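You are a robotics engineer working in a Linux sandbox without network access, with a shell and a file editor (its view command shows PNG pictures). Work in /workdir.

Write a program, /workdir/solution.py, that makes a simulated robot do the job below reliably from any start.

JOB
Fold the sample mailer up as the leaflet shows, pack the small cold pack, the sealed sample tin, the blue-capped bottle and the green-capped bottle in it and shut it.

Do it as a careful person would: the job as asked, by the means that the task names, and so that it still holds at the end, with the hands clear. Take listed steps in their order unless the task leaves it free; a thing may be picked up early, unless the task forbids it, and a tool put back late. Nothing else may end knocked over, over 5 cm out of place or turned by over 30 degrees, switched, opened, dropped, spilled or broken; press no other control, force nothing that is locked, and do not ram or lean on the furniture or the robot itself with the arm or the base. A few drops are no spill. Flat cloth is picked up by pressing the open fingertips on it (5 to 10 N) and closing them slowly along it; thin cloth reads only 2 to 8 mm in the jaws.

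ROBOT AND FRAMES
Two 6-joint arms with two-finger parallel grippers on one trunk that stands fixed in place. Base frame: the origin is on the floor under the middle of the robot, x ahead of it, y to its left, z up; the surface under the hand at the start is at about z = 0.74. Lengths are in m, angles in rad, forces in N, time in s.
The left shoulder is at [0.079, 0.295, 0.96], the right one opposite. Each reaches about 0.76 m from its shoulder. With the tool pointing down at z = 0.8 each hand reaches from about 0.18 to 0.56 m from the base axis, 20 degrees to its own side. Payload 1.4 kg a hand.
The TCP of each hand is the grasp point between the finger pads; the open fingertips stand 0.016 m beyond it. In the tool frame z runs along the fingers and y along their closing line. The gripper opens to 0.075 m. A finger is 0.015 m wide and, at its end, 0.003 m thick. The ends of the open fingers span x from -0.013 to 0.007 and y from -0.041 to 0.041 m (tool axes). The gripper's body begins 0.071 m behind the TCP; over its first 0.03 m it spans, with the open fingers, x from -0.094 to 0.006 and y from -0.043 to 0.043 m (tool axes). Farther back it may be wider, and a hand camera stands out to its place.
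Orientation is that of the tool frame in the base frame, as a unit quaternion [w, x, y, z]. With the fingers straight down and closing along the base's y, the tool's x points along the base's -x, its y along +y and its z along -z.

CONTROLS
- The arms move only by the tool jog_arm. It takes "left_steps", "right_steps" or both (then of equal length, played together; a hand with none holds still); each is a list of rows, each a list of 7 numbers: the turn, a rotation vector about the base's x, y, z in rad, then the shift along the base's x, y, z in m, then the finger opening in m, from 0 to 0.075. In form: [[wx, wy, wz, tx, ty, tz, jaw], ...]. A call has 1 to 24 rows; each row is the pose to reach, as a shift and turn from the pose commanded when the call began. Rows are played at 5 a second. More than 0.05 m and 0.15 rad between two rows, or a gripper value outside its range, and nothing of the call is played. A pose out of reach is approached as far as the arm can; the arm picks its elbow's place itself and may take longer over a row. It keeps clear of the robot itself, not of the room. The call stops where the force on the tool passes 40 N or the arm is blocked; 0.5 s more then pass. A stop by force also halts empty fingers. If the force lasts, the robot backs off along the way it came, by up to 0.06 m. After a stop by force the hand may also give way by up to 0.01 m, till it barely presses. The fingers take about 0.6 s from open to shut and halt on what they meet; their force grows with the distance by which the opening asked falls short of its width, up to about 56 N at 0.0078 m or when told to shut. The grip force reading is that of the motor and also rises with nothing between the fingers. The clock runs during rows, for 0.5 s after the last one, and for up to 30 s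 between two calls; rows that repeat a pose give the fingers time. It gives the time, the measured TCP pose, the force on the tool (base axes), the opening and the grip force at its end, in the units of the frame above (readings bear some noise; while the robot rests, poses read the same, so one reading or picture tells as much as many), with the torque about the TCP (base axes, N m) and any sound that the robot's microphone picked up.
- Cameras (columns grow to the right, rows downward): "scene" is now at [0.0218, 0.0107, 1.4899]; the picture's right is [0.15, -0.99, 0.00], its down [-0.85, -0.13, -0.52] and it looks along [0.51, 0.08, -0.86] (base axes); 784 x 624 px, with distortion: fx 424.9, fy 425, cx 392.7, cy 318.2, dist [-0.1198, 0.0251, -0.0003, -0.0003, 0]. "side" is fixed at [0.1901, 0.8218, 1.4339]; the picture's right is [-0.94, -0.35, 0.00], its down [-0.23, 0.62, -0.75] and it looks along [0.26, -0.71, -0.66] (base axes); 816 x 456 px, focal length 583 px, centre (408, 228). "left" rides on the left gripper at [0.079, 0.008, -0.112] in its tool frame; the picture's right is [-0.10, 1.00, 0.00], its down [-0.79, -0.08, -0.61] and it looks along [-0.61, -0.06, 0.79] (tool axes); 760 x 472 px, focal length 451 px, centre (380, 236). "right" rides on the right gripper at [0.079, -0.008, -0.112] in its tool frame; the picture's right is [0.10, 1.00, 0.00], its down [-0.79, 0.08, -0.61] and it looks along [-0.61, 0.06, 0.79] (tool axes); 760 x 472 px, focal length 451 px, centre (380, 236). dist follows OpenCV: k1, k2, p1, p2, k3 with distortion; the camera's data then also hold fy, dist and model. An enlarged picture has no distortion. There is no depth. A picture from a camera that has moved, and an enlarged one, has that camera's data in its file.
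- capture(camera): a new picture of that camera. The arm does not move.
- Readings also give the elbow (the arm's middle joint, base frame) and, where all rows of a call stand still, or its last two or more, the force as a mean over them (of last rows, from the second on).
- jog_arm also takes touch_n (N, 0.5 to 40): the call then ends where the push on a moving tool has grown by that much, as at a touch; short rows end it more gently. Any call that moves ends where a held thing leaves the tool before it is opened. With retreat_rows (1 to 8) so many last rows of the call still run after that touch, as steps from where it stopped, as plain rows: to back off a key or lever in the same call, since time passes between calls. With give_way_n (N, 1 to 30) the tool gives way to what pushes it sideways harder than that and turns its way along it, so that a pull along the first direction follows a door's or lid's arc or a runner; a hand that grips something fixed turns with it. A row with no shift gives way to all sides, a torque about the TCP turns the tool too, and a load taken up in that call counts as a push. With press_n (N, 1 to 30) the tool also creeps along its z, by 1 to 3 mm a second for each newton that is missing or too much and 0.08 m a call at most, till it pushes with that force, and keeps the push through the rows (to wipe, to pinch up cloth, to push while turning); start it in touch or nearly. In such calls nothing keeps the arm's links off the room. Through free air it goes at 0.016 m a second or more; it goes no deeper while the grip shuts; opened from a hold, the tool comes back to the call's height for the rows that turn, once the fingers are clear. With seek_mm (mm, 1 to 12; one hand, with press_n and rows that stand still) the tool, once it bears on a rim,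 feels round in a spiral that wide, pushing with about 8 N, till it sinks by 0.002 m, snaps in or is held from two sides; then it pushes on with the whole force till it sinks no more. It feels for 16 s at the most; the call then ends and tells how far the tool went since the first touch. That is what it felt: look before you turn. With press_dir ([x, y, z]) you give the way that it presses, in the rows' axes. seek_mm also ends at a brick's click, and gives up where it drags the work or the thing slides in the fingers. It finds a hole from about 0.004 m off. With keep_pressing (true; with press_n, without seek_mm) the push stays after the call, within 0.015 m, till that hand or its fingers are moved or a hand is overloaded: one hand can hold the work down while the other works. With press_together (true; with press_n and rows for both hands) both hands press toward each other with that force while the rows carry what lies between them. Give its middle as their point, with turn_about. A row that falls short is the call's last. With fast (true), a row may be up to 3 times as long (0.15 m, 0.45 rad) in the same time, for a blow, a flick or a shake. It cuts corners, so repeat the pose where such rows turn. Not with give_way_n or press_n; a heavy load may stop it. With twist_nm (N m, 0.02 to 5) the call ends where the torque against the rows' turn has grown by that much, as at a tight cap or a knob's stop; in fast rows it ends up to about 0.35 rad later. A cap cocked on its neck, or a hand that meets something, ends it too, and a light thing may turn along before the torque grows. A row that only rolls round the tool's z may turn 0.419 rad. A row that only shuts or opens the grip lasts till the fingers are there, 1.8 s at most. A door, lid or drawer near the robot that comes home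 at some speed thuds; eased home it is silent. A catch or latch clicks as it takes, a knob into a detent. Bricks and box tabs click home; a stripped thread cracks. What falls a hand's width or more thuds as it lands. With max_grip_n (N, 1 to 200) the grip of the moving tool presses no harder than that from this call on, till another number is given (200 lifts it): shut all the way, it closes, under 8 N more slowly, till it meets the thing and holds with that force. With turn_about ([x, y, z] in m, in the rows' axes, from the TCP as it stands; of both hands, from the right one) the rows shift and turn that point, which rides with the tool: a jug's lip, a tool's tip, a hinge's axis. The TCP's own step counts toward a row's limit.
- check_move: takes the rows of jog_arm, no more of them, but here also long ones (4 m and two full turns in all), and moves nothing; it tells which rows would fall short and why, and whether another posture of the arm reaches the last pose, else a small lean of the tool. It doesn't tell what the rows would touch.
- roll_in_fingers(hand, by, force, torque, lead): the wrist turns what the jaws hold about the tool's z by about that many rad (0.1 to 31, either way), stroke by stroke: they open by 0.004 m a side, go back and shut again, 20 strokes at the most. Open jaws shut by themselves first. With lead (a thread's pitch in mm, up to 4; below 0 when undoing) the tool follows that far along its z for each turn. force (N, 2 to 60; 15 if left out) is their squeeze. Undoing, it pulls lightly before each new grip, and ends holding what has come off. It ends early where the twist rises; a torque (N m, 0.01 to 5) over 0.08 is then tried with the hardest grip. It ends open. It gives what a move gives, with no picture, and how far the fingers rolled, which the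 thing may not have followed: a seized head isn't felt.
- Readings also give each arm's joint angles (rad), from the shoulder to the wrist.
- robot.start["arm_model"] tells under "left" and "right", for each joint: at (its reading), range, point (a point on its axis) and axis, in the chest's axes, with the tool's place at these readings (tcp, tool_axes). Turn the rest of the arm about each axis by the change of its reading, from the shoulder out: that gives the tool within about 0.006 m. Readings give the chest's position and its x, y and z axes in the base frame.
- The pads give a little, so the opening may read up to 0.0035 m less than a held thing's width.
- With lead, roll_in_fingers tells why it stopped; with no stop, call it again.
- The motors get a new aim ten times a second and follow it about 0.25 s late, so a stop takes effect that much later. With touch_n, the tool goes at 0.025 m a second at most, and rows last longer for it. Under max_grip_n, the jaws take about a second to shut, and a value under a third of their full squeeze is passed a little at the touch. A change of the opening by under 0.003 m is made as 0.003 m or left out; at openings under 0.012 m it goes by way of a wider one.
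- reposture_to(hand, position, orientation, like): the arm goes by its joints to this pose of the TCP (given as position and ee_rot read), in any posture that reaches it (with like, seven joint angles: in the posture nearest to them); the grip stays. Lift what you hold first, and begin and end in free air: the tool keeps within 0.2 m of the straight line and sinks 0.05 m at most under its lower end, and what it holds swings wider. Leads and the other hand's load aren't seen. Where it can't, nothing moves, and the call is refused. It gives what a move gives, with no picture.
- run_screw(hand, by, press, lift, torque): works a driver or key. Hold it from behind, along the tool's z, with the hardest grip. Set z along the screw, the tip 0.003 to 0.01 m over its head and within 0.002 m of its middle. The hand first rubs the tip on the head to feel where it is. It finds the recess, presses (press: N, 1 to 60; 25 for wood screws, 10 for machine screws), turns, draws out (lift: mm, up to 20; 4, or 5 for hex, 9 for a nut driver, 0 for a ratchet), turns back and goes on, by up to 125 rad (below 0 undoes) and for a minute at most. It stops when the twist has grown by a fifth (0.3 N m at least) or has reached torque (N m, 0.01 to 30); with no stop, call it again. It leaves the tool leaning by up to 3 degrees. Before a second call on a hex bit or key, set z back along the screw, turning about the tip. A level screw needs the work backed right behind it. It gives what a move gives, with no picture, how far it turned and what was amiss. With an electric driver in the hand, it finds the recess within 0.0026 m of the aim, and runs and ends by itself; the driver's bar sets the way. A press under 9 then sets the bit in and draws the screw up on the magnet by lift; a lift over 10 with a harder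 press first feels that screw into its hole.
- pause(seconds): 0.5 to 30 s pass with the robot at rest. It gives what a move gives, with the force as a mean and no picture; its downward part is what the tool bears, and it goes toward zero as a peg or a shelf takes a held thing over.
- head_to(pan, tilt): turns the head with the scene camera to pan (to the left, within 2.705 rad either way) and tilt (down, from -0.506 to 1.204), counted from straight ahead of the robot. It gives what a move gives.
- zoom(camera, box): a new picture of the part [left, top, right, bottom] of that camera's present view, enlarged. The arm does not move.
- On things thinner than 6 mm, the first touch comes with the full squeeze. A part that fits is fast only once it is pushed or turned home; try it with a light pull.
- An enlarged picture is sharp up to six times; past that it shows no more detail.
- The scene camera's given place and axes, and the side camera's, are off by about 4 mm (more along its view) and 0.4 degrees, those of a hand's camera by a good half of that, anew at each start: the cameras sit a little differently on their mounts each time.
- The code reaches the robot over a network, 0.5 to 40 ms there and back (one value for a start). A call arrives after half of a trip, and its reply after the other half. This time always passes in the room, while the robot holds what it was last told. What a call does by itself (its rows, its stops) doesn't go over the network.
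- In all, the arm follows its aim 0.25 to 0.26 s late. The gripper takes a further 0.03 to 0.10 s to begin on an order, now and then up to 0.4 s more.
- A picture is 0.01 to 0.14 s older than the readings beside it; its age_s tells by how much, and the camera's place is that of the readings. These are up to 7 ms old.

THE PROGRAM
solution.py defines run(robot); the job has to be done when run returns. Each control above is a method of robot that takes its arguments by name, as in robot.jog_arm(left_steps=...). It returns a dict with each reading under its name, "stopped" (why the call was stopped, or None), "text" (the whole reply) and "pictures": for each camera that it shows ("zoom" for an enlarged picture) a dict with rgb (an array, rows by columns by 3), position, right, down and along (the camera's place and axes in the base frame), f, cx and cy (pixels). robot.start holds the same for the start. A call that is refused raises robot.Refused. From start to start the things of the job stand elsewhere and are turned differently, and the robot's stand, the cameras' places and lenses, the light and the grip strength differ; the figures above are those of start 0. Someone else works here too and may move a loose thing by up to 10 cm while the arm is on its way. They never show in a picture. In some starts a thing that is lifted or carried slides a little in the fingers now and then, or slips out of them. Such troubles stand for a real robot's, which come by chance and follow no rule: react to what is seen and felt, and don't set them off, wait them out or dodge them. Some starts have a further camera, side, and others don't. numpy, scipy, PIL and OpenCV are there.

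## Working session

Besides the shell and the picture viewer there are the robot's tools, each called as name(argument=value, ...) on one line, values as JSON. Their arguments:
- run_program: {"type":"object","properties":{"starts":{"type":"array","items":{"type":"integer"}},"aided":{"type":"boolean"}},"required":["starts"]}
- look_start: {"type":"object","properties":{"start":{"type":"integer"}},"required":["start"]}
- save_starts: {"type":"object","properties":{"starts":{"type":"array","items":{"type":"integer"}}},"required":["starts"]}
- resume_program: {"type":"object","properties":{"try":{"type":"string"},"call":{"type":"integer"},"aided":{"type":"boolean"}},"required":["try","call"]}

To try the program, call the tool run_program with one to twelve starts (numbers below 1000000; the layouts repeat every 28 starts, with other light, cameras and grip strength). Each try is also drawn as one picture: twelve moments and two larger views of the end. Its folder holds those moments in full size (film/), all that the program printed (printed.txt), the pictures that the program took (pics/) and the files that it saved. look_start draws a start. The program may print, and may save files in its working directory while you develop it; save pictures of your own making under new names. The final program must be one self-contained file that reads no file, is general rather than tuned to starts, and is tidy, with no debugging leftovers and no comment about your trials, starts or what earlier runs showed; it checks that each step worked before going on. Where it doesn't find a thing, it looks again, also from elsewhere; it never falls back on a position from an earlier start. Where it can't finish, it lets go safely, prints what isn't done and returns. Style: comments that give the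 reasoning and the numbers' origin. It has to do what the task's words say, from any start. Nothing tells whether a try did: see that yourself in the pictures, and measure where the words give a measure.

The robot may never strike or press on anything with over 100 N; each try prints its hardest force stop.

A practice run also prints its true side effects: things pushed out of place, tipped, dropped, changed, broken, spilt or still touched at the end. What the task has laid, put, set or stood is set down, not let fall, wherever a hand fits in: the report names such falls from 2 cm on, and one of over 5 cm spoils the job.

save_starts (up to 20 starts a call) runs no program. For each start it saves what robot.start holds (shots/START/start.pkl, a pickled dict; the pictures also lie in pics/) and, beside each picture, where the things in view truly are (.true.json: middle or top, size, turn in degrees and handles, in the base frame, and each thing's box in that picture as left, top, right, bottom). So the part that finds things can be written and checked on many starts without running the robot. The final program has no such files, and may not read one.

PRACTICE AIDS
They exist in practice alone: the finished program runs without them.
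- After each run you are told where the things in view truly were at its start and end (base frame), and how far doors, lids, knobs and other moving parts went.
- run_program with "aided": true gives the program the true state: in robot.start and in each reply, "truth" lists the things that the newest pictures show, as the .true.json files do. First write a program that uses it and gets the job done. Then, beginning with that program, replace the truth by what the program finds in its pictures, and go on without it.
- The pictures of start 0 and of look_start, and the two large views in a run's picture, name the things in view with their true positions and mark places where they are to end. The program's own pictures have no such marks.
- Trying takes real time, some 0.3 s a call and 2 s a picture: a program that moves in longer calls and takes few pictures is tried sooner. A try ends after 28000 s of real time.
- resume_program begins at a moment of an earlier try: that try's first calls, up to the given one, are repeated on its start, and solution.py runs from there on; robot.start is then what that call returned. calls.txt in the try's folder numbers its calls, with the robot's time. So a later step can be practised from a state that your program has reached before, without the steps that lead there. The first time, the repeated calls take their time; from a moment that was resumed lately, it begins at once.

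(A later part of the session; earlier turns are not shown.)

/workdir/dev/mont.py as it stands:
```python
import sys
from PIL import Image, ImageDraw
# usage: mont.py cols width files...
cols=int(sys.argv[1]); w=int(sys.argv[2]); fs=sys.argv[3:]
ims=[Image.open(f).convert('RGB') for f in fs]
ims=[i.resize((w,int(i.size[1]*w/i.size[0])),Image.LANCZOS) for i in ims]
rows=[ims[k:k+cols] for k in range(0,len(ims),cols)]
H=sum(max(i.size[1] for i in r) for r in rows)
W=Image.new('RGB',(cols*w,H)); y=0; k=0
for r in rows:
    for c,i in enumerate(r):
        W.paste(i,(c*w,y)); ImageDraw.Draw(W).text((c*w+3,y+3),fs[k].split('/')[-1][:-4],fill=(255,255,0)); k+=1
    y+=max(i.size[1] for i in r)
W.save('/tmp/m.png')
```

```bash
cd /workdir; cat dev/core.py
```

```text
"""Fold a roll-end mailer from its flat blank, pack four things in it and shut it.

1. The head finds the blank. Each hand camera looks at it from several sides, which calibrates that arm.
2. Things that lie in the way are set aside, and the blank is turned across the table, so that one hand can hold
   it down while the other folds toward it.
3. The leaflet's steps follow: front and back walls, ears, side walls; then the packing; then flap, wings and lid.

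Card springs back, so each crease is bent well past its angle and held there for a while. After each go the hands
move out of the view, a model of the mailer is fitted to a new picture, and the step is repeated if it fell short.

Units: poses are in m in the base frame. Points of the mailer are in mm in its own frame (origin in the middle of
its floor, x toward the lid, y to the left, z up). Angles of panels and leans of the hands are in degrees.
"""
import itertools
import re
from contextlib import suppress
from functools import partial

import cv2
import numpy as np
from scipy.spatial import cKDTree
from scipy.spatial.transform import Rotation

TABLE = 0.74                        # height of the table's top
BOARD = 0.003                       # thickness of the card
SIDE = {'left': 1, 'right': -1}     # the sign of y on each arm's side
UP = np.array([0.0, 0.0, 1.0])
DOWN = np.diag([-1.0, 1.0, -1.0])   # the tool's axes with the fingers straight down, closing along y


class Failed(Exception):
    """A step that can't be done."""


class Stopped(Failed):
    """A go at a step that ended early; another go may succeed."""


# ---------------------------------------------------------------------------------------------------------- geometry

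def rot(w):
    return cv2.Rodrigues(np.asarray(w, float))[0]


def rotvec(R):
    return Rotation.from_matrix(R).as_rotvec()


def rx(degrees):
    return rot([np.radians(degrees), 0, 0])


def ry(degrees):
    return rot([0, np.radians(degrees), 0])


def rz(degrees):
    return rot([0, 0, np.radians(degrees)])


def from_quat(q):
    return Rotation.from_quat([q[1], q[2], q[3], q[0]]).as_matrix()


def to_quat(R):
    x, y, z, w = Rotation.from_matrix(R).as_quat().tolist()
    return [w, x, y, z]


def unit(v):
    v = np.asarray(v, float)
    return v / np.linalg.norm(v, axis=-1, keepdims=True)


def orthonormal(M):
    u, _, v = np.linalg.svd(M)
    return u @ v


def rectangle(x0, x1, half):
    return [(x0, -half), (x1, -half), (x1, half), (x0, half)]


def circle(r):
    return [(r * np.cos(a), r * np.sin(a)) for a in np.linspace(0, 2 * np.pi, 20, endpoint=False)]


def climb(score, x, steps, rounds):
    """Pattern search from x for the top of score, with steps that are halved each round; gives the top and its x."""
    x, best = np.array(x, float), score(x)
    for k in range(rounds):
        for _ in range(12):
            before = best
            for step in np.diag(steps)[np.nonzero(steps)] / 2 ** k:
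                for d in (step, -step):
                    while (value := score(x + d)) > best:
                        x, best = x + d, value
            if best == before:
                break
    return best, x


# -------------------------------------------------------------------------------------------------------------- arms

JOINTS = [0, 1, 3, 4, 5, 6]         # the third of the seven readings is no joint; it is always 0
TIP = np.array([0.0, 0.0, 0.016])   # the fingertips, from the TCP; all poses below are those of the shut fingertips
# Friction holds each joint back by this much (rad), and a torque bends it by 1 rad per so many N m.
DEAD_BAND = np.array([0.0045, 0.016, 0.010, 0.008, 0.008, 0.007])
STIFFNESS = np.array([80.0, 80.0, 80.0, 10.0, 10.0, 10.0])
# What an arm's calibration holds, by its likely size: six joint offsets (2 degrees each), shift and turn of the
# arm's base, shift and turn of the hand camera on its mount, and the sag of the three joints that bear the weight.
CAL_SIZES = np.array([0.03] * 6 + [0.015] * 3 + [0.008] * 3 + [0.003] * 3 + [0.005] * 3 + [0.006] * 3)
# Points of the hand, from its fingertips: the middle of the palm's edge, and the parts that stand out most
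# (the camera and the open fingers' roots, each with a radius).
PALM = np.array([0.006, 0, -0.087])
BULK = np.array([(0.085, 0, -0.138, 0.02), (-0.097, 0.063, -0.075, 0), (-0.097, -0.063, -0.075, 0)])
# This far back from a grasp, the hand camera has the whole thing in view ahead of the fingers.
HOVER = np.array([0.01, 0, -0.06])


class Arm:
    """One arm: its calibrated kinematics, its last readings, and what it has last been told."""

    def __init__(self, name, start):
        model, chest = start['arm_model'][name], np.array(start['chest position'])
        self.name, self.side = name, SIDE[name]
        self.q0 = np.array(model['at'])[JOINTS]
        self.limits = np.array(model['range'])[JOINTS]
        self.points = np.array(model['point'])[JOINTS] + chest
        self.axes = unit(np.array(model['axis'])[JOINTS])
        self.p0 = np.array(model['tcp']) + chest
        self.R0 = orthonormal(np.array(model['tool_axes']).T)
        self.cal, self.sights = np.zeros(len(CAL_SIZES)), []
        self.read(start)
        self.cmd = self.p_read, self.R_read     # the pose that the robot has been told
        self.unsure = False                     # whether the robot has changed that pose by itself
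        self.lag = np.zeros(6)                  # the joints' lead over their friction
        self.bias = np.zeros(6)                 # their further lead, learnt from where they have got to
        self.jaw, self.load = 0.075, None
        self.aim_here()

    def read(self, reply):
        self.q = np.array(reply[self.name + '_joint angles'])[JOINTS]
        self.p_read = np.array(reply[self.name + '_position'])
        self.R_read = from_quat(reply[self.name + '_ee_rot'])
        self.width = reply[self.name + '_gripper_width']
        self.force = np.array(reply[self.name + '_wrist_force'])  #dev

    def aim_here(self):
        """Drop what was planned, so that the next move begins where the hand is."""
        self.q_aim, self.aim, self.push = self.q.copy(), self.pose(), np.zeros(6)

    def chain(self, q):
        """The TCP's pose by the maker's model, and each joint's axis and point."""
        R, t = np.eye(3), np.zeros(3)
        axes, points = np.empty((6, 3)), np.empty((6, 3))
        for i in range(6):
            axes[i], points[i] = R @ self.axes[i], R @ self.points[i] + t
            R = R @ rot(self.axes[i] * (q[i] - self.q0[i]))
            t = points[i] - R @ self.points[i]
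        return R @ self.p0 + t, R @ self.R0, axes, points

    def tip(self, q, cal=None):
        """The true pose of the shut fingertips at the readings q, and its Jacobian."""
        cal = self.cal if cal is None else cal
        p, R, axes, points = self.chain(q + cal[:6])
        weight_at = p + R @ [-0.04, 0, -0.11]
        p = p + R @ TIP
        J = np.r_[np.cross(axes, p - points).T, axes.T]
        # A joint sags in proportion to the lever of the hand's weight, counted in tenths of a metre.
        levers = -10 * (weight_at - points[1:4]) @ np.cross(axes[1], -UP)
        sag = J[:, 1:4] @ (cal[18:] * levers)
        B = rot(cal[9:12])
        return self.points[0] + cal[6:9] + B @ (p + sag[:3] - self.points[0]), B @ rot(sag[3:]) @ R, J

    def pose(self):
        return self.tip(self.q)[:2]

    def solve(self, p, R, q=None):
        """Joint readings near q that put the fingertips at p, R, and the miss (0.1 m counts as much as 1 rad)."""
        q = (self.q_aim if q is None else q).copy()
        # The joints stay off their ends and the elbow stays bent, so that the arm keeps its posture.
        low, high = self.limits[:, 0] + 0.06, self.limits[:, 1] - 0.06
        low[2] = 0.55
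        for _ in range(40):
            x, Q, J = self.tip(q)
            e = np.r_[p - x, 0.1 * cv2.Rodrigues(R @ Q.T)[0].ravel()]
            if np.linalg.norm(e) < 1e-4:
                break
            J[3:] *= 0.1
            g = J.T @ e
            J[:, ((q <= low) & (g < 0)) | ((q >= high) & (g > 0))] = 0
            d = np.linalg.solve(J.T @ J + 2e-5 * np.eye(6), J.T @ e)
            if np.abs(d).max() < 1e-4:
                break
            q = np.clip(q + d * min(1, 0.4 / np.abs(d).max()), low, high)
        return q, np.linalg.norm(e)

    def distance(self, points):
        """How far points are from the shoulder's upright axis."""
        return np.linalg.norm(points[..., :2] - self.points[0][:2], axis=-1)

    def bearing(self, p):
        """The direction from the shoulder to p, in degrees."""
        return np.degrees(np.arctan2(*(p - self.points[0])[1::-1]))

    def holds(self, item):
        # The pads give by up to 3.5 mm.
        return abs(self.width - item.width) < 0.005

    def reaches(self, p, R):
        """Whether the pose can be had, with the elbow bent enough to leave room for corrections."""
        q, miss = self.solve(p, R, np.array([0.0, 0.6, 1.5, 0.5, 1.57, 0.0]))
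        p, R = self.chain(q)[:2]
        # The plate that the arms stand on ends at x = 0.153, z = 0.893; the hand has to stay 2 cm off it.
        x, _, z = (p + (TIP + BULK[:, :3]) @ R.T).T - BULK[:, 3]
        return miss < 0.001 and q[2] > 0.75 and not ((x < 0.173) & (z < 0.913)).any()

    def can_grasp(self, p, R):
        return all(self.reaches(x, R) for x in (p, p + 0.05 * UP, p + R @ HOVER + 0.012 * UP))

    def mount(self, view):
        """The hand camera's stated pose in the frame of the fingertips."""
        return self.R_read.T @ (view.c - self.p_read) - TIP, self.R_read.T @ view.R

    def camera(self, mount, q, cal=None):
        """The hand camera's true pose at the readings q."""
        cal = self.cal if cal is None else cal
        p, R, _ = self.tip(q, cal)
        return p + R @ (mount[0] + cal[12:15]), R @ rot(cal[15:18]) @ mount[1]

    def calibrate(self):
        """Fit the calibration to the camera poses that the sights have shown; a stray sight loses its weight."""
        def errors(cal):
            rows = []
            for q, mount, c, R, weight in self.sights:
                c1, R1 = self.camera(mount, q, cal)
                rows.append(weight @ np.r_[c1 - c, cv2.Rodrigues(R1 @ R.T)[0].ravel()])
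            return np.array(rows)
        n = len(self.cal)
        for k in range(4):
            e = errors(self.cal)
            w = 1 / np.sqrt(1 + (e * e).sum(1) / 12) if k else np.ones(len(e))
            J = np.stack([(errors(self.cal + d) - e) / 1e-5 for d in 1e-5 * np.eye(n)], -1)
            J = (J * w[:, None, None]).reshape(-1, n)
            self.cal -= np.linalg.solve(J.T @ J + np.diag(CAL_SIZES ** -2.0),
                                        J.T @ (e * w[:, None]).ravel() + self.cal / CAL_SIZES ** 2)
        self.aim_here()

    def command(self, p, R, push):
        """The pose to command so that the soft arm takes the fingertips to p, R and pushes there (force, torque)."""
        q = self.solve(p, R)[0]
        self.miss = max(getattr(self, 'miss', 0), self.solve(p, R, q)[1])  #dev
        # Each joint is led by its dead band in the direction in which it moves.
        self.lag = np.clip(self.lag + 4 * (q - self.q_aim), -DEAD_BAND, DEAD_BAND)
        self.q_aim, self.aim = q, (p, R)
        q = q + self.lag + self.bias + self.tip(q)[2].T @ push / STIFFNESS
        return self.chain(np.clip(q, self.limits[:, 0] + 0.02, self.limits[:, 1] - 0.02))[:2]


class Rig:
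    """The robot's controls, in terms of true fingertip poses.

    A path is a list of points (position, rotation, jaw opening, push). What is None or left out stays as it is,
    except the push (a force, or a force and a torque), which then falls to zero.
    """

    def __init__(self, robot):
        self.robot = robot
        self.reply = robot.start  #dev
        self.left, self.right = self.arms = [Arm(name, robot.start) for name in SIDE]
        self.clicks = 0

    def other(self, arm):
        return self.right if arm is self.left else self.left

    def call(self, control, **arguments):
        try:
            reply = getattr(self.robot, control)(**arguments)
        except self.robot.Refused as refusal:
            self.stop(refusal)
        self.reply = reply  #dev
        for arm in self.arms:
            arm.read(reply)
        self.clicks += sum(line.count('click') for line in reply['text'].split('\n') if line.startswith('heard'))
        for line in reply['text'].split('\n'):  #dev
            if line and not line.startswith(('left_', 'right_', 'time', 'chest', 'head', 'left joints', 'right joints', 'stops so far')):  #dev
                print('  reply:', line)  #dev
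        return reply

    def capture(self, camera):
        return self.robot.capture(camera=camera)['pictures'][camera]

    def zoom(self, box):
        return self.robot.zoom(camera='scene', box=box)['pictures']['zoom']

    def pause(self, seconds):
        self.call('pause', seconds=seconds)

    def stop(self, why):
        for arm in self.arms:
            arm.aim_here()
        raise Stopped(why)

    def move(self, paths, speed=0.15, hold=0, **options):
        """paths: {arm: path}; the arms reach their n-th points together and stay at the last for hold rows."""
        rows = {a: [] for a in paths}
        for k in range(max(len(path) for path in paths.values())):
            legs, n = {}, 1
            for a, path in paths.items():
                p, R, jaw, push = (*path[min(k, len(path) - 1)], None, None, None)[:4]
                p0, R0 = a.aim
                shift = np.zeros(3) if p is None else p - p0
                turn = np.zeros(3) if R is None else rotvec(R @ R0.T)
                push = np.r_[[] if push is None else push, np.zeros(6)][:6]
                jaw = a.jaw if jaw is None else jaw
                # Under 12 mm the gripper makes each change by way of a wider opening, so it is told in one step.
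                legs[a] = p0, shift, R0, turn, a.jaw if min(jaw, a.jaw) >= 0.012 else jaw, jaw, a.push, push
                # A row lasts 0.2 s; it turns by 0.11 rad, pushes 3 N more and opens by 12.5 mm at the most.
                n = max(n, np.linalg.norm(shift) / (0.2 * speed), np.linalg.norm(turn) / 0.11,
                        np.linalg.norm(push - a.push) / 3, abs(jaw - a.jaw) / 0.0125)
            n = int(np.ceil(n - 1e-6))
            for a, (p0, shift, R0, turn, jaw0, jaw, push0, push) in legs.items():
                for t in np.arange(1, n + 1) / n:
                    pose = a.command(p0 + t * shift, rot(t * turn) @ R0, push0 + t * (push - push0))
                    rows[a].append((*pose, jaw0 + t * (jaw - jaw0)))
                a.jaw, a.push = jaw, push
        for a in rows:  #dev
            if a.miss > 0.008: print('  miss', a.name, round(a.miss, 3), a.q_aim.round(2))  #dev
            a.miss = 0  #dev
        self.play({a: part + part[-1:] * hold for a, part in rows.items()}, **options)

    def play(self, rows, **options):
        """Send rows of commanded poses, cut to the steps (0.05 m, 0.15 rad) and the 24 rows that a call takes."""
        fine, last = {a: [] for a in rows}, {a: a.cmd for a in rows}
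        for together in zip(*rows.values()):
            legs = [(a, p - last[a][0], rotvec(R @ last[a][1].T), jaw) for a, (p, R, jaw) in zip(rows, together)]
            n = int(max(max(np.linalg.norm(t) / 0.049, np.linalg.norm(w) / 0.147) for _, t, w, _ in legs)) + 1
            for a, t, w, jaw in legs:
                fine[a] += [(last[a][0] + t * i / n, rot(w * i / n) @ last[a][1], jaw) for i in range(1, n + 1)]
                last[a] = fine[a][-1][:2]
        for k in range(0, len(next(iter(fine.values()))), 24):
            steps = {a.name + '_steps': [np.r_[rotvec(R @ a.cmd[1].T), p - a.cmd[0], np.clip(jaw, 0, 0.075)].tolist()
                                         for p, R, jaw in fine[a][k:k + 24]] for a in rows}
            reply = self.call('jog_arm', **steps, **options)
            for a in rows:
                a.cmd = fine[a][k:k + 24][-1][:2]
                a.unsure |= 'out of reach' in reply['text']
            short = max(map(float, re.findall(r'short by ([\d.]+) m', reply['text'])), default=0)
            if reply['stopped'] or short >= 0.01:
                print('  stopped:', [(a.q.round(2), a.force) for a in rows])  #dev
                played = k + self.recover(reply, rows)
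                self.play({a: fine[a][played:] or fine[a][-1:] for a in rows}, **options)
                return

    def recover(self, reply, moving):
        """After a call that ended early: raise Stopped, or give the number of rows played if the move can go on."""
        waiting = {a: a.cmd for a in self.arms if a not in moving}
        # After a stop the robot takes the measured poses of both hands for the commanded ones.
        for a in self.arms if reply['stopped'] else moving:
            a.cmd, a.unsure = (a.p_read, a.R_read), True
        # A panel that slides out from between the fingers while it is folded is no loss.
        lost = re.search(r'row (\d+) \((\w+) hand\): the held thing left', reply['text'])
        if not lost or any(a.load for a in self.arms if a.name == lost[2]):
            self.stop(reply['stopped'] or 'a pose is out of reach')
        # The other hand takes up its push again, gently.
        for a, (p, R) in waiting.items():
            shift, turn = p - a.p_read, rotvec(R @ a.R_read.T)
            self.play({a: [(a.p_read + t * shift, rot(t * turn) @ a.R_read, a.jaw) for t in np.linspace(0.125, 1, 8)]})
        return int(lost[1])

    def reposture(self, arm):
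        """The one move that is given in absolute terms: after it the commanded pose is known for sure."""
        p, R = arm.chain(arm.q_aim)[:2]
        self.call('reposture_to', hand=arm.name, position=p.tolist(), orientation=to_quat(R),
                  like=np.insert(arm.q_aim, 2, 0).tolist())
        arm.cmd, arm.unsure = (p, R), False

    def go(self, arm, p=None, R=None, jaw=None, push=None, **options):
        self.move({arm: [(p, R, jaw, push)]}, **options)

    def grip(self, arm, rows, force=200):
        """Shut the fingers where they are, with at most this force; 200 N is no limit."""
        arm.jaw = 0
        self.go(arm, push=arm.push, hold=rows, max_grip_n=force)

    def settle(self, *arms, within=0.0015):
        """Creep up on the aim: each joint that is off gets the full lead over its friction, and then some more."""
        for _ in range(3):
            off = [a for a in arms if np.linalg.norm(a.pose()[0] - a.aim[0]) > within]
            if not off:
                return
            for a in off:
                e = a.q_aim - a.q
                lead = np.where(np.abs(e) > 0.0015, np.sign(e) * DEAD_BAND, a.lag)
                had_it = lead * a.lag > 0.5 * DEAD_BAND ** 2
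                a.bias = np.clip(a.bias + np.where(had_it, 0.8, 0.4) * e, -0.06, 0.06)
                a.lag = lead
            self.move({a: [(None, None, None, a.push)] for a in off}, hold=1)

    def track(self, arm, path, speed):
        """Follow a path point by point and lean into what holds the hand back (by 0.06 rad a joint at most)."""
        for point in path:
            self.move({arm: [point]}, speed)
            arm.bias = np.clip(arm.bias + 0.6 * (arm.q_aim - arm.q), -0.06, 0.06)


def wrench(force, lever):
    """A push of this force that acts at a lever from the fingertips."""
    return np.r_[force, np.cross(lever, force)]


def lean(arm, out=0, back=0, yaw=0):
    """Fingers down, rolled by yaw (at 90 they close along x); the hand leans out to its side and toward the robot."""
    return ry(-back) @ rx(-arm.side * out) @ rz(-arm.side * yaw) @ DOWN


def facing(away, out, back=0):
    """Fingers that close along the level direction away, the hand leaning that way and toward the robot."""
    s = np.sign(away[1])
    return rz(np.degrees(np.arctan2(-s * away[0], s * away[1]))) @ ry(-back) @ rx(-s * out) @ DOWN
```

```bash
cd /workdir; sed -n 505,620p runs/088_start510/calls.txt | tr '\n' ';'; cat runs/088_start510/pics/572_zoom.json | head -40
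```

```text
505 932.1 s zoom;506 932.3 s zoom;507 936.4 s jog_arm;508 937.4 s pause;509 937.4 s capture;510 938.7 s jog_arm;511 939.6 s jog_arm;512 940.5 s jog_arm;513 941.5 s jog_arm;514 943.0 s jog_arm;515 943.9 s jog_arm;516 944.8 s jog_arm;517 945.7 s jog_arm;518 951.5 s jog_arm;519 952.4 s jog_arm;520 952.4 s zoom;521 954.5 s jog_arm;522 957.8 s jog_arm;523 958.7 s jog_arm;524 959.6 s jog_arm;525 960.9 s jog_arm;526 961.8 s jog_arm;527 962.8 s jog_arm;528 963.7 s jog_arm;529 965.2 s jog_arm;530 966.1 s jog_arm;531 967.0 s jog_arm;532 968.0 s jog_arm;533 969.5 s jog_arm;534 972.8 s jog_arm;535 974.7 s jog_arm;536 975.7 s jog_arm;537 976.6 s jog_arm;538 977.5 s jog_arm;539 979.0 s jog_arm;540 981.1 s jog_arm;541 982.2 s jog_arm;542 983.6 s jog_arm;543 988.3 s jog_arm;544 990.0 s jog_arm;545 990.8 s jog_arm;546 990.8 s zoom;547 991.2 s zoom;548 991.7 s zoom;549 992.1 s zoom;550 992.5 s zoom;551 993.0 s zoom;552 993.5 s zoom;553 993.6 s zoom;554 997.9 s jog_arm;555 998.9 s pause;556 998.9 s capture;557 1000.2 s jog_arm;558 1001.8 s jog_arm;559 1007.5 s jog_arm;560 1008.4 s jog_arm;561 1008.4 s zoom;562 1011.3 s jog_arm;563 1014.5 s jog_arm;564 1015.4 s jog_arm;565 1016.4 s jog_arm;566 1017.5 s jog_arm;567 1018.9 s jog_arm;568 1019.8 s jog_arm;569 1020.7 s jog_arm;570 1021.7 s jog_arm;571 1023.3 s jog_arm;572 1024.2 s jog_arm;573 1025.1 s jog_arm;574 1026.1 s jog_arm;575 1027.0 s jog_arm;576 1028.6 s jog_arm;577 1033.2 s jog_arm;578 1035.3 s jog_arm;579 1036.2 s jog_arm;580 1037.7 s jog_arm;581 1039.9 s jog_arm;582 1041.0 s jog_arm;583 1042.3 s jog_arm;584 1047.1 s jog_arm;585 1048.8 s jog_arm;586 1049.5 s jog_arm;587 1049.5 s zoom;588 1050.0 s zoom;589 1050.1 s zoom;590 1054.4 s jog_arm;591 1055.4 s pause;592 1055.4 s capture;593 1056.7 s jog_arm;594 1058.4 s jog_arm;595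 1059.3 s jog_arm;596 1065.0 s jog_arm;597 1065.9 s jog_arm;598 1065.9 s zoom;599 1068.8 s jog_arm;600 1070.1 s jog_arm;601 1075.5 s jog_arm;602 1076.6 s jog_arm;603 1078.3 s jog_arm;604 1079.0 s reposture_to;605 1079.7 s jog_arm;606 1080.5 s reposture_to;607 1080.5 s zoom;608 1080.9 s zoom;609 1081.1 s zoom;610 1085.3 s jog_arm;611 1086.3 s pause;612 1086.3 s capture;613 1087.6 s jog_arm;614 1089.2 s jog_arm;615 1090.1 s jog_arm;616 1091.0 s jog_arm;617 1091.9 s jog_arm;618 1097.6 s jog_arm;619 1098.5 s jog_arm;620 1098.5 s zoom;{"position": [0.0243, -0.0, 1.4917], "right": [-0.001, -1.0, 0.0], "down": [-0.8421, 0.0008, -0.5393], "along": [0.5393, -0.0005, -0.8421], "f": 1495.1, "cx": 383.9, "cy": 362.3, "age_s": 0.021}
```

```bash
cd /workdir; sed -n 608,678p dev/job.py; sed -n 885,1214p dev/job.py
```

```text
        self.until(lambda: self.box.angles['front wall'] > 80, self.raise_front, 'the front wall does not stand')
        self.box.loose.remove('front wall')

    # ----------------------------------------------------------------------------- holding it by the front wall

    def on_front(self, arm, y):
        """The pose of a hand that pinches the upright front wall from above, 23 mm down from its edge."""
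        box, tilt = self.box, ry(-2)
        return box.at(*([-54, y, 1.5] + tilt @ [0, 0, 42])), box.R @ tilt @ lean(arm, 25, 0, 90)

    def take_front(self, arm, y):
        rig = self.rig
        p, Q = self.on_front(arm, y)
        rig.move({arm: [(p - 0.06 * Q[:, 2], Q, 0.04), (p,)]})
        rig.settle(arm, within=0.003)
        rig.grip(arm, 4)
        # The card reads 2 mm between the pads.
        if not 0.0008 < arm.width < 0.006:
            raise Stopped('the front wall was missed')
        arm.load = self.box

    def unpinch(self, arm, jaw):
        """Open the fingers, give them time, and draw them back along their length."""
        p, Q = arm.aim
        arm.load = None
        self.rig.move({arm: [(None,), (None, None, jaw), (None,), (None,), (p - 0.06 * Q[:, 2],)]})

    def square_up(self, within=0.015, degrees=5):
        """The left hand carries the mailer by its front wall to its home, with the lid away from the robot."""
        rig, box, arm, y = self.rig, self.box, self.rig.left, -20

        def go():
            if box.yaw > 30:
                rig.move({arm: self.over_the_lid() + [(box.at(-45, WALL_Y, 120), facing(box.R[:, 0], 0, 27))]})
            self.take_front(arm, y)
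            path = []
            for origin, yaw in zip(np.linspace(box.origin, self.home, 12), np.linspace(box.yaw, 0, 12)):
                box.origin, box.yaw = origin, yaw
                p, Q = self.on_front(arm, y)
                path.append((p + 0.006 * UP, Q))
            rig.move({arm: path + [(p + 0.002 * UP,)]}, speed=0.08)
            rig.settle(arm, within=0.003)
            self.unpinch(arm, 0.03)
            self.park(arm)
        self.until(partial(box.lies_at, self.home, 0, within, degrees), go, 'the mailer could not be set square')

    def hold_for(self, worker, y=50):
        """The other hand pinches the front wall, y mm to its own side, and presses the mailer on the table."""
        arm = self.rig.other(worker)
        if self.holder is arm and arm.width > 0.0008:
            return
        self.let_go()
        self.square_up(0.03, 10)
        self.take_front(arm, y * arm.side)
        self.rig.go(arm, push=-12 * UP)
        self.holder = arm
        self.look()
        self.held = self.box.local(arm.pose()[0]), self.box.yaw, arm.pose()[1]

    def follow(self):
        """The model goes with the hand that holds the mailer, as that hand gives way."""
        box, (p, Q), (point, yaw, Q0) = self.box, self.holder.pose(), self.held
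        box.yaw = yaw + np.degrees(rotvec(Q @ Q0.T)[2])
        box.origin = np.r_[(p - box.R @ point / 1000)[:2], TABLE]

    def let_go(self):
        if self.holder:
            self.unpinch(self.holder, 0.03)
            self.park(self.holder)
            self.holder = None

    def side_walls(self):
        for arm in self.rig.arms:
            self.side_wall(arm)
        self.box.loose.remove('back wall')
        self.box.angles['back wall'] = 90

    # ----------------------------------------------------------------------------------------------------- packing

    def in_mailer(self, x, y, z, back, askew=0):
        """The pose of a hand that reaches into the mailer and leans back by so many degrees.

        Near a side wall it also leans inward, a degree for each mm, as its fingers thicken toward their roots.
        """
        return self.box.at(x, y, z), self.box.R @ rx(y - np.clip(y, -62, 62)) @ rz(askew) @ ry(-back) @ DOWN

    def come_over(self, arm, x, y, Q, back):
        """From the arm's own side, over the side wall (66 mm high), to 85 mm above this point of the floor."""
        rig, box, s, y = self.rig, self.box, arm.side, np.clip(y, -63, 63)
        rig.go(arm, box.at(-10, 240 * s, 55), box.R @ ry(-back) @ DOWN)
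        rig.move({arm: [(box.at(-10, 190 * s, 112),), (box.at(x, y, 110), Q), (box.at(x, y, 85),)]})
        rig.settle(arm)

    def stow(self, arm, item, z, back):
        """Move the held thing, just above the floor, up to its neighbour, set it down and leave."""
        rig, box, y = self.rig, self.box, item.berth[1]
        # It goes a little toward the back, which leaves the flap room behind the front wall.
        rig.go(arm, *self.in_mailer(8, y, z + 4, back), speed=0.03)
        rig.settle(arm)
        rig.go(arm, box.at(8, y, z), speed=0.015, hold=1)
        print('  placed', box.local(arm.pose()[0]), arm.width, back)  #dev
        arm.load, item.centre = None, box.at(8, y, 0)
        rig.go(arm, jaw=item.width + 0.005, hold=3)
        rig.go(arm, box.at(0, np.clip(y, -60, 60), 100), speed=0.08)
        rig.go(arm, box.at(-20, 200 * arm.side, 130))

    def place(self, arm, item, taken):
        """Lower the held thing into the mailer; taken: how far the hand leaned back when it took the thing."""
        rig, box = self.rig, self.box
        entry, _, rise = item.berth
        # Leaning back by under 22 degrees, the hand would push the lid. A thing that is tilted for that hangs lower.
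        back = max(taken, 22)
        z = rise + 1000 * (item.grip_z + BOARD) + 0.5 * (back - taken)
        self.come_over(arm, 2, entry, self.in_mailer(0, entry, 0, back)[1], back)
        for way in (entry, entry + 4 * np.sign(entry)):
            rig.go(arm, box.at(4, way, 44), speed=0.06)
            rig.settle(arm)
            rig.go(arm, box.at(4, way, z), speed=0.03, hold=1)
            print('  lowered', box.local(arm.pose()[0]), box.local(arm.aim[0]), arm.width)  #dev
            # The arm trails by up to 4 mm; on its neighbour's edge, the thing stays 12 mm too high.
            high = box.local(arm.pose()[0])[2] - z
            if high < 6:
                break
        if high > 9:
            raise Stopped(f'the {item.name} is caught on something')
        self.stow(arm, item, z, back)

    def shift(self, item):
        """Take a thing that lies amiss in the mailer again where it is, and move it to its berth."""
        rig, box, back = self.rig, self.box, 24
        x, y, yaw = item.packed_at
        arm = rig.left if y > 0 else rig.right
        # Any nearer to the front wall, the leaning fingers would rest on its top.
        p, Q = self.in_mailer(max(x, -14), y, 1000 * (item.grip_z + BOARD) + item.berth[2] / 2, back,
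                              0 if item.round else np.clip((yaw + 90) % 180 - 90, -20, 20))
        arm.jaw = item.width + 0.012
        self.come_over(arm, max(x, -14), y, Q, back)
        rig.go(arm, p + 0.022 * UP, speed=0.06)
        rig.settle(arm)
        rig.go(arm, p, speed=0.03, hold=1)
        rig.grip(arm, 8, force=20)
        print('  regrasp', box.local(arm.pose()[0]), box.local(p), arm.width)  #dev
        # A finger that has come to rest on a neighbour holds the thing that much higher up.
        z = max(box.local(p)[2], box.local(arm.pose()[0])[2])
        if arm.holds(item):
            rig.go(arm, box.at(max(x, -14), y, z + 4), speed=0.03)
        self.stow(arm, item, z, back)
        self.park(arm)

    def opening(self):
        """A picture of the mailer's opening, and the mask of that opening."""
        corners = np.array([self.box.at(x, y, 66) for x in (-50, 50) for y in (-93, 93)])
        picture = self.picture(corners)
        return picture, picture.cover(picture.light, [corners])[1]

    def seen_inside(self, item):
        """How much of the thing's hues the head sees in the mailer; 1 for its whole outline."""
        picture, inside = self.opening()
        seen = sum(picture.maps[hue][inside > 0].sum() for hue, _, _ in item.parts)
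        print('  packed?', item.name, round(seen / picture.cover(picture.light, item.solids(*self.box.origin[:2], 0))[1].sum(), 2))  #dev
        return seen / picture.cover(picture.light, item.solids(*self.box.origin[:2], 0))[1].sum()

    def at_berth(self, item):
        """Find the thing among those packed before it; gives whether it leaves the next one and the lid room."""
        box, (picture, inside) = self.box, self.opening()

        def pose(x, y, yaw):
            return *box.at(x, y, 0)[:2], box.yaw + yaw
        for other in self.items:
            if other is not item and other.packed_at:
                inside *= 1 - picture.cover(picture.light, other.solids(*pose(*other.packed_at)))[1]
        item.fit(picture, inside, [pose(*v) for v in itertools.product((-15, 8), range(-80, 81, 8), (0, 180))])
        item.packed_at = *box.local(item.centre)[:2], item.yaw - box.yaw
        x, y, _ = np.array([box.local(p) for p in np.concatenate(item.last_seen())]).T
        print('  lies', item.name, np.round(item.packed_at, 1), round(x.min()), round(np.abs(y).max()))  #dev
        # The flap (3 mm) slides down the front wall at x = -52.5, and the wings' inner faces are at y = 88.5.
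        return x.min() > -45 and np.abs(y).max() < 88 and abs(item.packed_at[1] - item.berth[1]) < 9

    def pack(self, item):
        def go():
            self.let_go()
            self.find_items([item])
            arm, back = self.pick(item)
            if back in PACKING_LEANS:
                self.look()
                self.place(arm, item, back)
            else:
                self.set_aside(arm, item, back)
            self.park(arm)
        # The front wall and a bottle's label hide up to half of a thing that is in.
        before = self.seen_inside(item)
        self.until(lambda: self.seen_inside(item) > before + 0.3, go, f'the {item.name} is not packed', 7)
        # A thing may have slid in the fingers. If it stays amiss, the lid will show whether that matters.
        self.repeat(partial(self.at_berth, item), partial(self.shift, item), 3)

    # ----------------------------------------------------------------------------------------- flap, wings and lid

    def bend_flap(self, arm):
        """Pinch the flap by its corner and roll it over; from 116 degrees it comes back to about 62."""
        rig, box, s = self.rig, self.box, arm.side
        x, z = unit([1, -s, 0]), unit([-1, -s, 0])

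        def pinching(lid, flap):
            p, R = box.on('flap', (258, 62 * s, 1.5), lid=lid, flap=flap)
            return p, R @ np.c_[x, np.cross(z, x), z]
        # The lid leans back meanwhile, so that the hand need not go so low over the mailer.
        first, bent, eased = (box.angles['lid'], box.angles['flap']), (-30, 116), (-22, 65)
        p, Q = pinching(*first)
        rig.move({arm: [(box.at(20, 200 * s, 200), box.R @ lean(arm, 45, 20, -40), 0.075),
                        (p + box.R @ [0, 0.06 * s, 0], Q), (p,)]})
        rig.settle(arm, within=0.003)
        rig.grip(arm, 5)
        rig.move({arm: [pinching(*a) for a in np.linspace(first, bent, 10)]})
        rig.settle(arm, within=0.003)
        rig.pause(3)
        arm.bias[:] = 0
        rig.move({arm: [pinching(*a) for a in np.linspace(bent, eased, 6)]})
        self.unpinch(arm, 0.04)
        rig.go(arm, box.at(20, 200 * s, 200), box.R @ lean(arm, 45, 20, 0))

    def flap(self):
        box, arm = self.box, self.rig.left

        def go():
            self.hold_for(arm, 40)
            self.bend_flap(arm)
            self.park(arm)
            box.angles['flap'] = 61
        self.until(lambda: box.angles['flap'] > 50, go, 'the flap does not stay bent')

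    def start_wing(self, arm):
        """Pinch the wing and turn it as far as the flap leaves the fingers room; the lid comes upright with it.

        A mere push on a flat wing would fold the lid forward instead. From 72 degrees the wing comes back to 36.
        """
        rig, box, wing = self.rig, self.box, arm.name + ' wing'
        upright = box.on(wing, np.zeros(3), lid=0, **{wing: 0})[1]

        def pinching(lid, angle):
            p, R = box.on(wing, (170, 118 * arm.side, 1.5), lid=lid, **{wing: angle})
            return p, R @ upright.T @ box.R @ lean(arm, 66, 0, 90)
        # The hand comes from 15 degrees in front of the wing: pointing straight along y, its wrist would be stretched.
        first, bent, eased = (box.angles['lid'], 15), (8, 72), (1, 36)
        p, Q = pinching(*first)
        rig.move({arm: [(box.at(30, 215 * arm.side, 130), box.R @ lean(arm, 60, 10, 60), 0.06),
                        (p - 0.06 * Q[:, 2], Q), (p,)]})
        rig.settle(arm, within=0.003)
        rig.grip(arm, 4)
        print('  wing pinch', arm.width)  #dev
        rig.move({arm: [pinching(*a) for a in np.linspace(first, bent, 7)]}, hold=2)
        self.peek(box.at(60, 90 * arm.side, 110), half=170)  #dev
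        rig.move({arm: [pinching(*a) for a in np.linspace(bent, eased, 3)]})
        self.unpinch(arm, 0.02)
        self.peek(box.at(60, 90 * arm.side, 110), half=170)  #dev
        box.angles.update(zip(('lid', wing), eased))

    def on_wing(self, arm, y, n, jaw, push=(0, 0), lid=0):
        """A path's point; y, n: how far the front pad's tip is outside the wing's crease and in front of the lid."""
        box, s = self.box, arm.side
        p, R = box.on('lid', (164, s * (91.6 + y), 1.5 + n), lid=lid)
        Q = box.R @ lean(arm, np.interp(y, [-20, 30], [75, 66]), 0, 90)
        return p + jaw / 2 * box.R[:, 0], Q, jaw, R @ [0, s * push[0], push[1]]

    def bend_wing(self, arm):
        """The front finger sweeps the wing round while the other stays behind the lid; then the two squeeze it."""
        rig, box, s = self.rig, self.box, arm.side
        lid = box.angles['lid']
        rig.move({arm: [(box.at(30, 215 * s, 130), box.R @ lean(arm, 60, 10, 60), 0.02),
                        self.on_wing(arm, 95, 10, 0.02, lid=lid), self.on_wing(arm, 85, -33, 0.02, lid=lid)]})
        rig.settle(arm, within=0.004)
        rig.go(arm, *self.on_wing(arm, 30, -33, 0.02, lid=lid), speed=0.08)
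        rig.settle(arm, within=0.003)
        path = []
        for angle in range(10, 131, 20):
            a = np.radians(angle)
            out, normal = np.array([np.cos(a), np.sin(a)]), np.array([-np.sin(a), np.cos(a)])
            y, n = np.interp(angle, [30, 90], [31, 37]) * out - (1.5 + 3 * max(np.cos(a), 0)) * normal
            # At first the push bends the lid forward too, by up to 15 degrees.
            path.append(self.on_wing(arm, y, n, np.interp(angle, [10, 70], [0.02, 0.075]),
                                     np.interp(angle, [10, 130], [1.5, 3]) * normal,
                                     np.interp(angle, [10, 90], [lid + 15, -5])))
        rig.track(arm, path + [self.on_wing(arm, -30, 24, 0.045, (-1.5, 0))], 0.06)
        # 18 mm at 30 mm from the crease make 156 degrees, which leave it at 90. Past 96 it would meet a bottle.
        rig.go(arm, *self.on_wing(arm, -30, 15, 0.018, (-1.5, 0)), speed=0.06, hold=20)
        self.peek(box.at(60, 90 * s, 110), half=170)  #dev
        arm.bias[:] = 0
        # The wing stands out 57 mm, so the wide-open fingers just pass it and the lid.
        rig.move({arm: [self.on_wing(arm, -25, 63, 0.075), self.on_wing(arm, 70, 63, 0.075),
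                        (box.at(-10, 210 * s, 140), box.R @ lean(arm, 45, 15, 60))]}, speed=0.08)

    def wing(self, arm):
        box, wing = self.box, arm.name + ' wing'

        def go():
            self.hold_for(arm, 40)
            if box.angles[wing] < 15:
                self.start_wing(arm)
            self.bend_wing(arm)
            self.park(arm)
            box.angles[wing] = 89
        # The wing's slanted edge finds its way inside the side wall from 80 degrees on.
        self.until(lambda: box.angles[wing] > 80, go, f'the {wing} does not stay bent', panels=[wing])

    def astride_lid(self, arm, back):
        """The hand with its jaws opening along the mailer's x, and the direction from the near finger to the far."""
        Q = self.box.R @ lean(arm, 28, back, 90)
        return Q, Q[:, 1] * np.sign(Q[:, 1] @ self.box.R[:, 0])

    def on_flap(self, arm, lid, flap, back, force=0, off=0):
        """A path's point: the near fingertip on the flap, the far one on the lid or, while that is steep, behind it."""
        box, (Q, across) = self.box, self.astride_lid(arm, back)
        p = box.on('flap', (264, 0, -off), lid=lid, flap=flap)[0]
        hinge, R = box.on('lid', (118.6, 0, 0), lid=lid)
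        jaw = np.interp(flap, [91, 100], [0.075, min((hinge - p) @ R[:, 2] / (across @ R[:, 2]), 0.075)])
        return p + jaw / 2 * across, Q, jaw, force * unit(box.R[:, 0] - UP)

    def on_lid(self, arm, lid, force, back=10, jaw=0.06):
        """A path's point: the far fingertip on the lid, 31 mm from its front edge."""
        Q, across = self.astride_lid(arm, back)
        return self.box.on('lid', (192, 0, 0), lid=lid)[0] - jaw / 2 * across, Q, jaw, -force * UP

    def back_up(self, arm):
        """The shut fingers stand behind the back wall, so that the mailer can't be pushed away."""
        box, s = self.box, arm.side
        self.rig.move({arm: [(box.at(85, 150 * s, 130), box.R @ lean(arm, 54, 0, 90), 0), (box.at(80, -15 * s, 48),),
                             (box.at(68, -15 * s, 48),)]})
        self.rig.settle(arm, within=0.002)

    def tuck(self, arm):
        """Bring the lid down with the flap bent in so far (114 degrees) that its edge passes inside the front wall."""
        rig, box, other = self.rig, self.box, self.rig.other(arm)
        lid, s = box.angles['lid'], other.side
        # A lid that is part of the way down already is not lifted again, as long as the flap can still go in.
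        least = min(lid + 4, 44)
        p, Q = self.on_flap(arm, lid, min(box.angles['flap'], 55), np.interp(lid, [0, 50], [36, 18]), off=14)[:2]
        rig.go(other, box.at(-20, 200 * s, 140))
        # The other hand finds room behind the mailer once the lid leans forward by 25 degrees.
        if lid > 25:
            self.back_up(other)
        rig.move({arm: [(box.at(0, 170 * arm.side, 220), Q, 0.075), (p + box.R @ [0, 0.13 * arm.side, 0.015],),
                        (p + 0.015 * UP,), (p,)]})
        rig.track(arm, [self.on_flap(arm, max(a, least), flap, np.interp(max(a, least), [0, 32], [32, 20]), force)
                        for a, flap, force in ((0, 76, 1), (15, 86, 2), (24, 94, 2.5), (32, 100, 3))], 0.06)
        if lid <= 25:
            self.back_up(other)
        rig.track(arm, [self.on_flap(arm, max(a, least), flap, back, 4) for a, flap, back in
                        ((40, 108, 25), (46, 113, 29), (50, 114, 32), (56, 114, 36), (62, 112, 40))], 0.05)
        self.peek(box.at(0, 0, 70), half=170)  #dev
        # The flap is in from 56 degrees on. The near finger rises off it while the far one keeps the lid down.
        rig.track(arm, [self.on_lid(arm, a, 4, back, jaw)
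                        for a, back, jaw in ((68, 32, 0.041), (73, 22, 0.044), (78, 12, 0.05))], 0.05)
        self.peek(box.at(0, 0, 70), half=170)  #dev
        arm.bias[:] = 0
        rig.move({arm: [self.on_lid(arm, 84, 4)], other: [(box.at(85, -15 * s, 55),), (box.at(90, 150 * s, 130),)]},
                 speed=0.08)

    def press_lid(self, arm, force):
        """Held down for a while, the lid's crease loses most of its spring, and the flap's friction keeps it shut."""
        rig = self.rig
        rig.move({arm: [self.on_lid(arm, 89, 4), self.on_lid(arm, 89, force)]}, speed=0.05, hold=2)
        print('  lid', self.box.local(arm.pose()[0]), arm.force)  #dev
        rig.pause(25)
        self.let_up(arm, 0.06 * UP)
        self.peek(self.box.at(0, 0, 50), half=170)  #dev

    def shut(self):
        rig, box, arm = self.rig, self.box, self.rig.right

        def done():
            # From the head, a lid that is over a third of the way down lies within the mailer's outline;
            # from then on the print on it tells its angle.
            picture = self.picture(np.concatenate(box.solids()))
            box.angles['lid'] = box.printed_angle(picture) or min(box.angles['lid'], 35)
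            return box.angles['lid'] > 86

        def go():
            # Only a flap that is inside the front wall keeps the lid down farther than 65 degrees.
            if box.angles['lid'] < 65:
                self.tuck(arm)
                self.press_lid(arm, 9)
            else:
                p, Q, jaw, _ = self.on_lid(arm, box.angles['lid'], 0)
                rig.move({arm: [(p + 0.06 * UP, Q, jaw), (p + 0.012 * UP,)]})
                self.press_lid(arm, 18)
            self.park()
            box.angles.update({'lid': 90, 'flap': 89})
        self.until(lambda: not self.holder, self.let_go, 'the front wall is not let go')
        self.until(done, go, 'the lid does not stay shut')


def run(robot):
    job = Job(robot)
    steps = job.steps()
    for k, (_, step) in enumerate(steps):
        try:
            step()
        except Failed as reason:
            job.retreat()
            print(f'Stopped, because {reason}. Not done: ' + '; '.join(name for name, _ in steps[k:]) + '.')
            return
    print('The mailer is folded, packed and shut.')
```

```bash
cd /workdir; python3 dev/mont.py 2 640 runs/088_start510/film/09_958s.png runs/088_start510/film/10_1182s.png runs/088_start510/pics/572_zoom.png runs/088_start510/pics/604_zoom.png; cat dev/dbg.py
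```

```text
import pickle, os, glob
np.set_printoptions(precision=4, suppress=True, linewidth=200)
def save_state(obj, name):
    _reg()
    rig = getattr(obj, 'rig', obj); robot = rig.robot; rig.robot = None; rep = rig.reply; rig.reply = None
    pickle.dump(obj, open(f'state_{name}.pkl', 'wb')); rig.robot = robot; rig.reply = rep
    print('CHECKPOINT', name, 'time', rep['time'])
def load_state(robot, path):
    _reg()
    obj = pickle.load(open(path, 'rb')); rig = getattr(obj, 'rig', obj); rig.robot = robot; rig.reply = robot.start
    return obj
def zoom_at(robot, cam, view, P, half):
    u, v = view.project(P); H, W = view.rgb.shape[:2]; a = half; b = half * H / W
    u = np.clip(u, a, W - a); v = np.clip(v, b, H - b)
    return robot.zoom(camera=cam, box=[int(u - a), int(v - b), int(u + a), int(v + b)])
def short(n): return ''.join(w[0] for w in n[14:].split()).upper() if n[14:] not in ('lid',) else 'lid'
def tr(r):
    t = r.get('truth', []); m = [x for x in t if x['name'] == 'sample mailer']
    return (f"{m[0]['centre']} y{m[0]['yaw'] + 90} t{m[0]['tilt']} " if m else '') + ' '.join(f"{short(x['name'])}={x['now']:.0f}" for x in sorted(t, key=lambda x: x['name']) if 'now' in x and abs(x['now']) > 0.6)
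import sys, types
def _reg():
    m = types.ModuleType('devmod'); m.__dict__.update(globals()); sys.modules['devmod'] = m
    for v in list(globals().values()):
        if isinstance(v, type) and v.__module__ in ('<run_path>', 'devmod'): v.__module__ = 'devmod'
```

View /tmp/m.png

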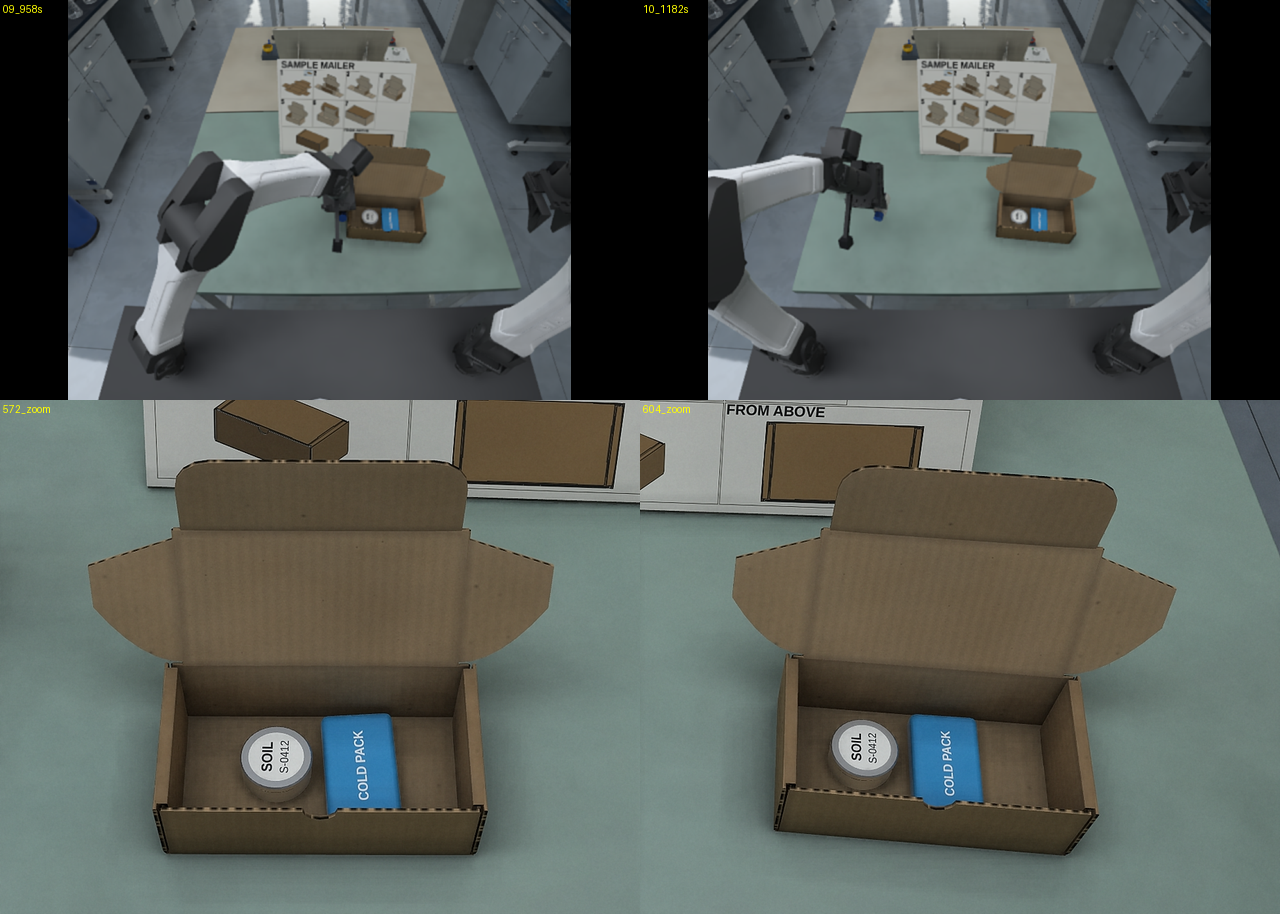

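```bash
cd /workdir; grep -E "capture|zoom" runs/088_start510/calls.txt | awk '{printf "%s:%s:%s ", $1,$2,substr($4,1,1)}'; echo; echo; ls runs/088_start510/pics/*.png | sed 's/.*\///; s/.png//' | sort -n | tr '\n' ' '; echo; head -3 runs/088_start510/calls.txt; cat runs/088_start510/pics/561_left.json; echo; cat runs/088_start510/pics/609_left.json
```

```text
3:3.8:c 4:3.8:z 5:5.2:z 6:5.6:z 9:9.3:c 12:12.8:c 15:16.5:c 18:20.0:c 21:24.1:c 24:29.6:c 27:35.2:c 29:38.2:z 32:42.1:c 35:45.4:c 38:49.2:c 41:52.6:c 44:56.6:c 47:62.1:c 50:67.6:c 52:70.7:z 53:71.0:z 56:76.5:c 71:100.3:z 72:100.6:z 75:106.6:c 89:126.7:z 90:127.1:z 93:133.1:c 104:150.6:z 105:151.0:z 108:158.6:c 123:184.0:z 124:184.4:z 125:186.8:z 132:204.2:z 141:223.0:z 150:239.1:z 158:254.1:z 159:254.4:z 169:281.5:z 179:305.9:z 189:329.1:z 209:400.0:z 229:460.8:z 237:482.2:z 238:482.7:z 243:491.0:z 274:545.4:z 275:546.0:z 296:587.7:z 297:588.2:z 305:604.5:z 336:659.2:z 337:659.8:z 358:701.5:z 364:717.0:z 394:772.1:z 402:788.2:z 436:848.2:z 437:848.8:z 438:848.9:z 442:856.2:z 445:859.5:c 451:868.4:z 467:890.7:z 468:891.1:z 469:891.3:z 470:891.6:z 471:891.7:z 472:891.9:z 475:895.4:c 482:905.0:z 501:931.1:z 502:931.5:z 503:931.7:z 504:931.9:z 505:932.1:z 506:932.3:z 509:937.4:c 520:952.4:z 546:990.8:z 547:991.2:z 548:991.7:z 549:992.1:z 550:992.5:z 551:993.0:z 552:993.5:z 553:993.6:z 556:998.9:c 561:1008.4:z 587:1049.5:z 588:1050.0:z 589:1050.1:z 592:1055.4:c 598:1065.9:z 607:1080.5:z 608:1080.9:z 609:1081.1:z 612:1086.3:c 620:1098.5:z 646:1139.1:z 647:1139.5:z 648:1139.7:z 651:1144.8:c 660:1158.2:z 686:1198.5:z 687:1198.9:z 688:1199.1:z 691:1204.4:c 696:1213.7:z 723:1254.9:z 724:1255.3:z 725:1255.4:z 728:1261.0:c 735:1272.4:z 762:1313.8:z 763:1314.2:z 

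000_left 000_right 000_scene 000_side 003_scene 004_zoom 005_zoom 006_zoom 010_left 013_left 017_left 020_left 024_left 028_left 032_left 034_zoom 038_right 041_right 045_right 048_right 052_right 056_right 060_right 062_zoom 063_zoom 067_left 086_zoom 087_zoom 091_right 108_zoom 109_zoom 113_right 126_zoom 127_zoom 131_left 148_zoom 149_zoom 150_zoom 159_zoom 169_zoom 179_zoom 188_zoom 189_zoom 201_zoom 213_zoom 224_zoom 247_zoom 269_zoom 278_zoom 279_zoom 284_zoom 317_zoom 318_zoom 340_zoom 341_zoom 349_zoom 382_zoom 383_zoom 405_zoom 411_zoom 443_zoom 451_zoom 486_zoom 487_zoom 488_zoom 492_zoom 495_right 502_zoom 518_zoom 519_zoom 520_zoom 521_zoom 522_zoom 523_zoom 526_right 533_zoom 553_zoom 554_zoom 555_zoom 556_zoom 557_zoom 558_zoom 561_left 572_zoom 599_zoom 600_zoom 601_zoom 602_zoom 603_zoom 604_zoom 605_zoom 606_zoom 609_left 615_zoom 641_zoom 642_zoom 643_zoom 646_left 653_zoom 662_zoom 663_zoom 664_zoom 667_left 675_zoom 702_zoom 703_zoom 704_zoom 707_left 716_zoom 743_zoom 744_zoom 745_zoom 748_left 753_zoom 781_zoom 782_zoom 783_zoom 786_left 793_zoom 821_zoom 822_zoom 
1 2.7 s jog_arm
2 3.8 s head_to
3 3.8 s capture
{"position": [0.4214, 0.3013, 0.887], "right": [0.144, 0.9895, -0.0091], "down": [0.4557, -0.0581, 0.8882], "along": [0.8784, -0.132, -0.4593], "f": 451.2, "cx": 380.0, "cy": 236.0, "age_s": 0.047}
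{"position": [0.4349, 0.2954, 0.8883], "right": [0.129, 0.9916, -0.0091], "down": [0.4571, -0.0513, 0.8879], "along": [0.8801, -0.1187, -0.4599], "f": 451.2, "cx": 380.0, "cy": 236.0, "age_s": 0.052}
```

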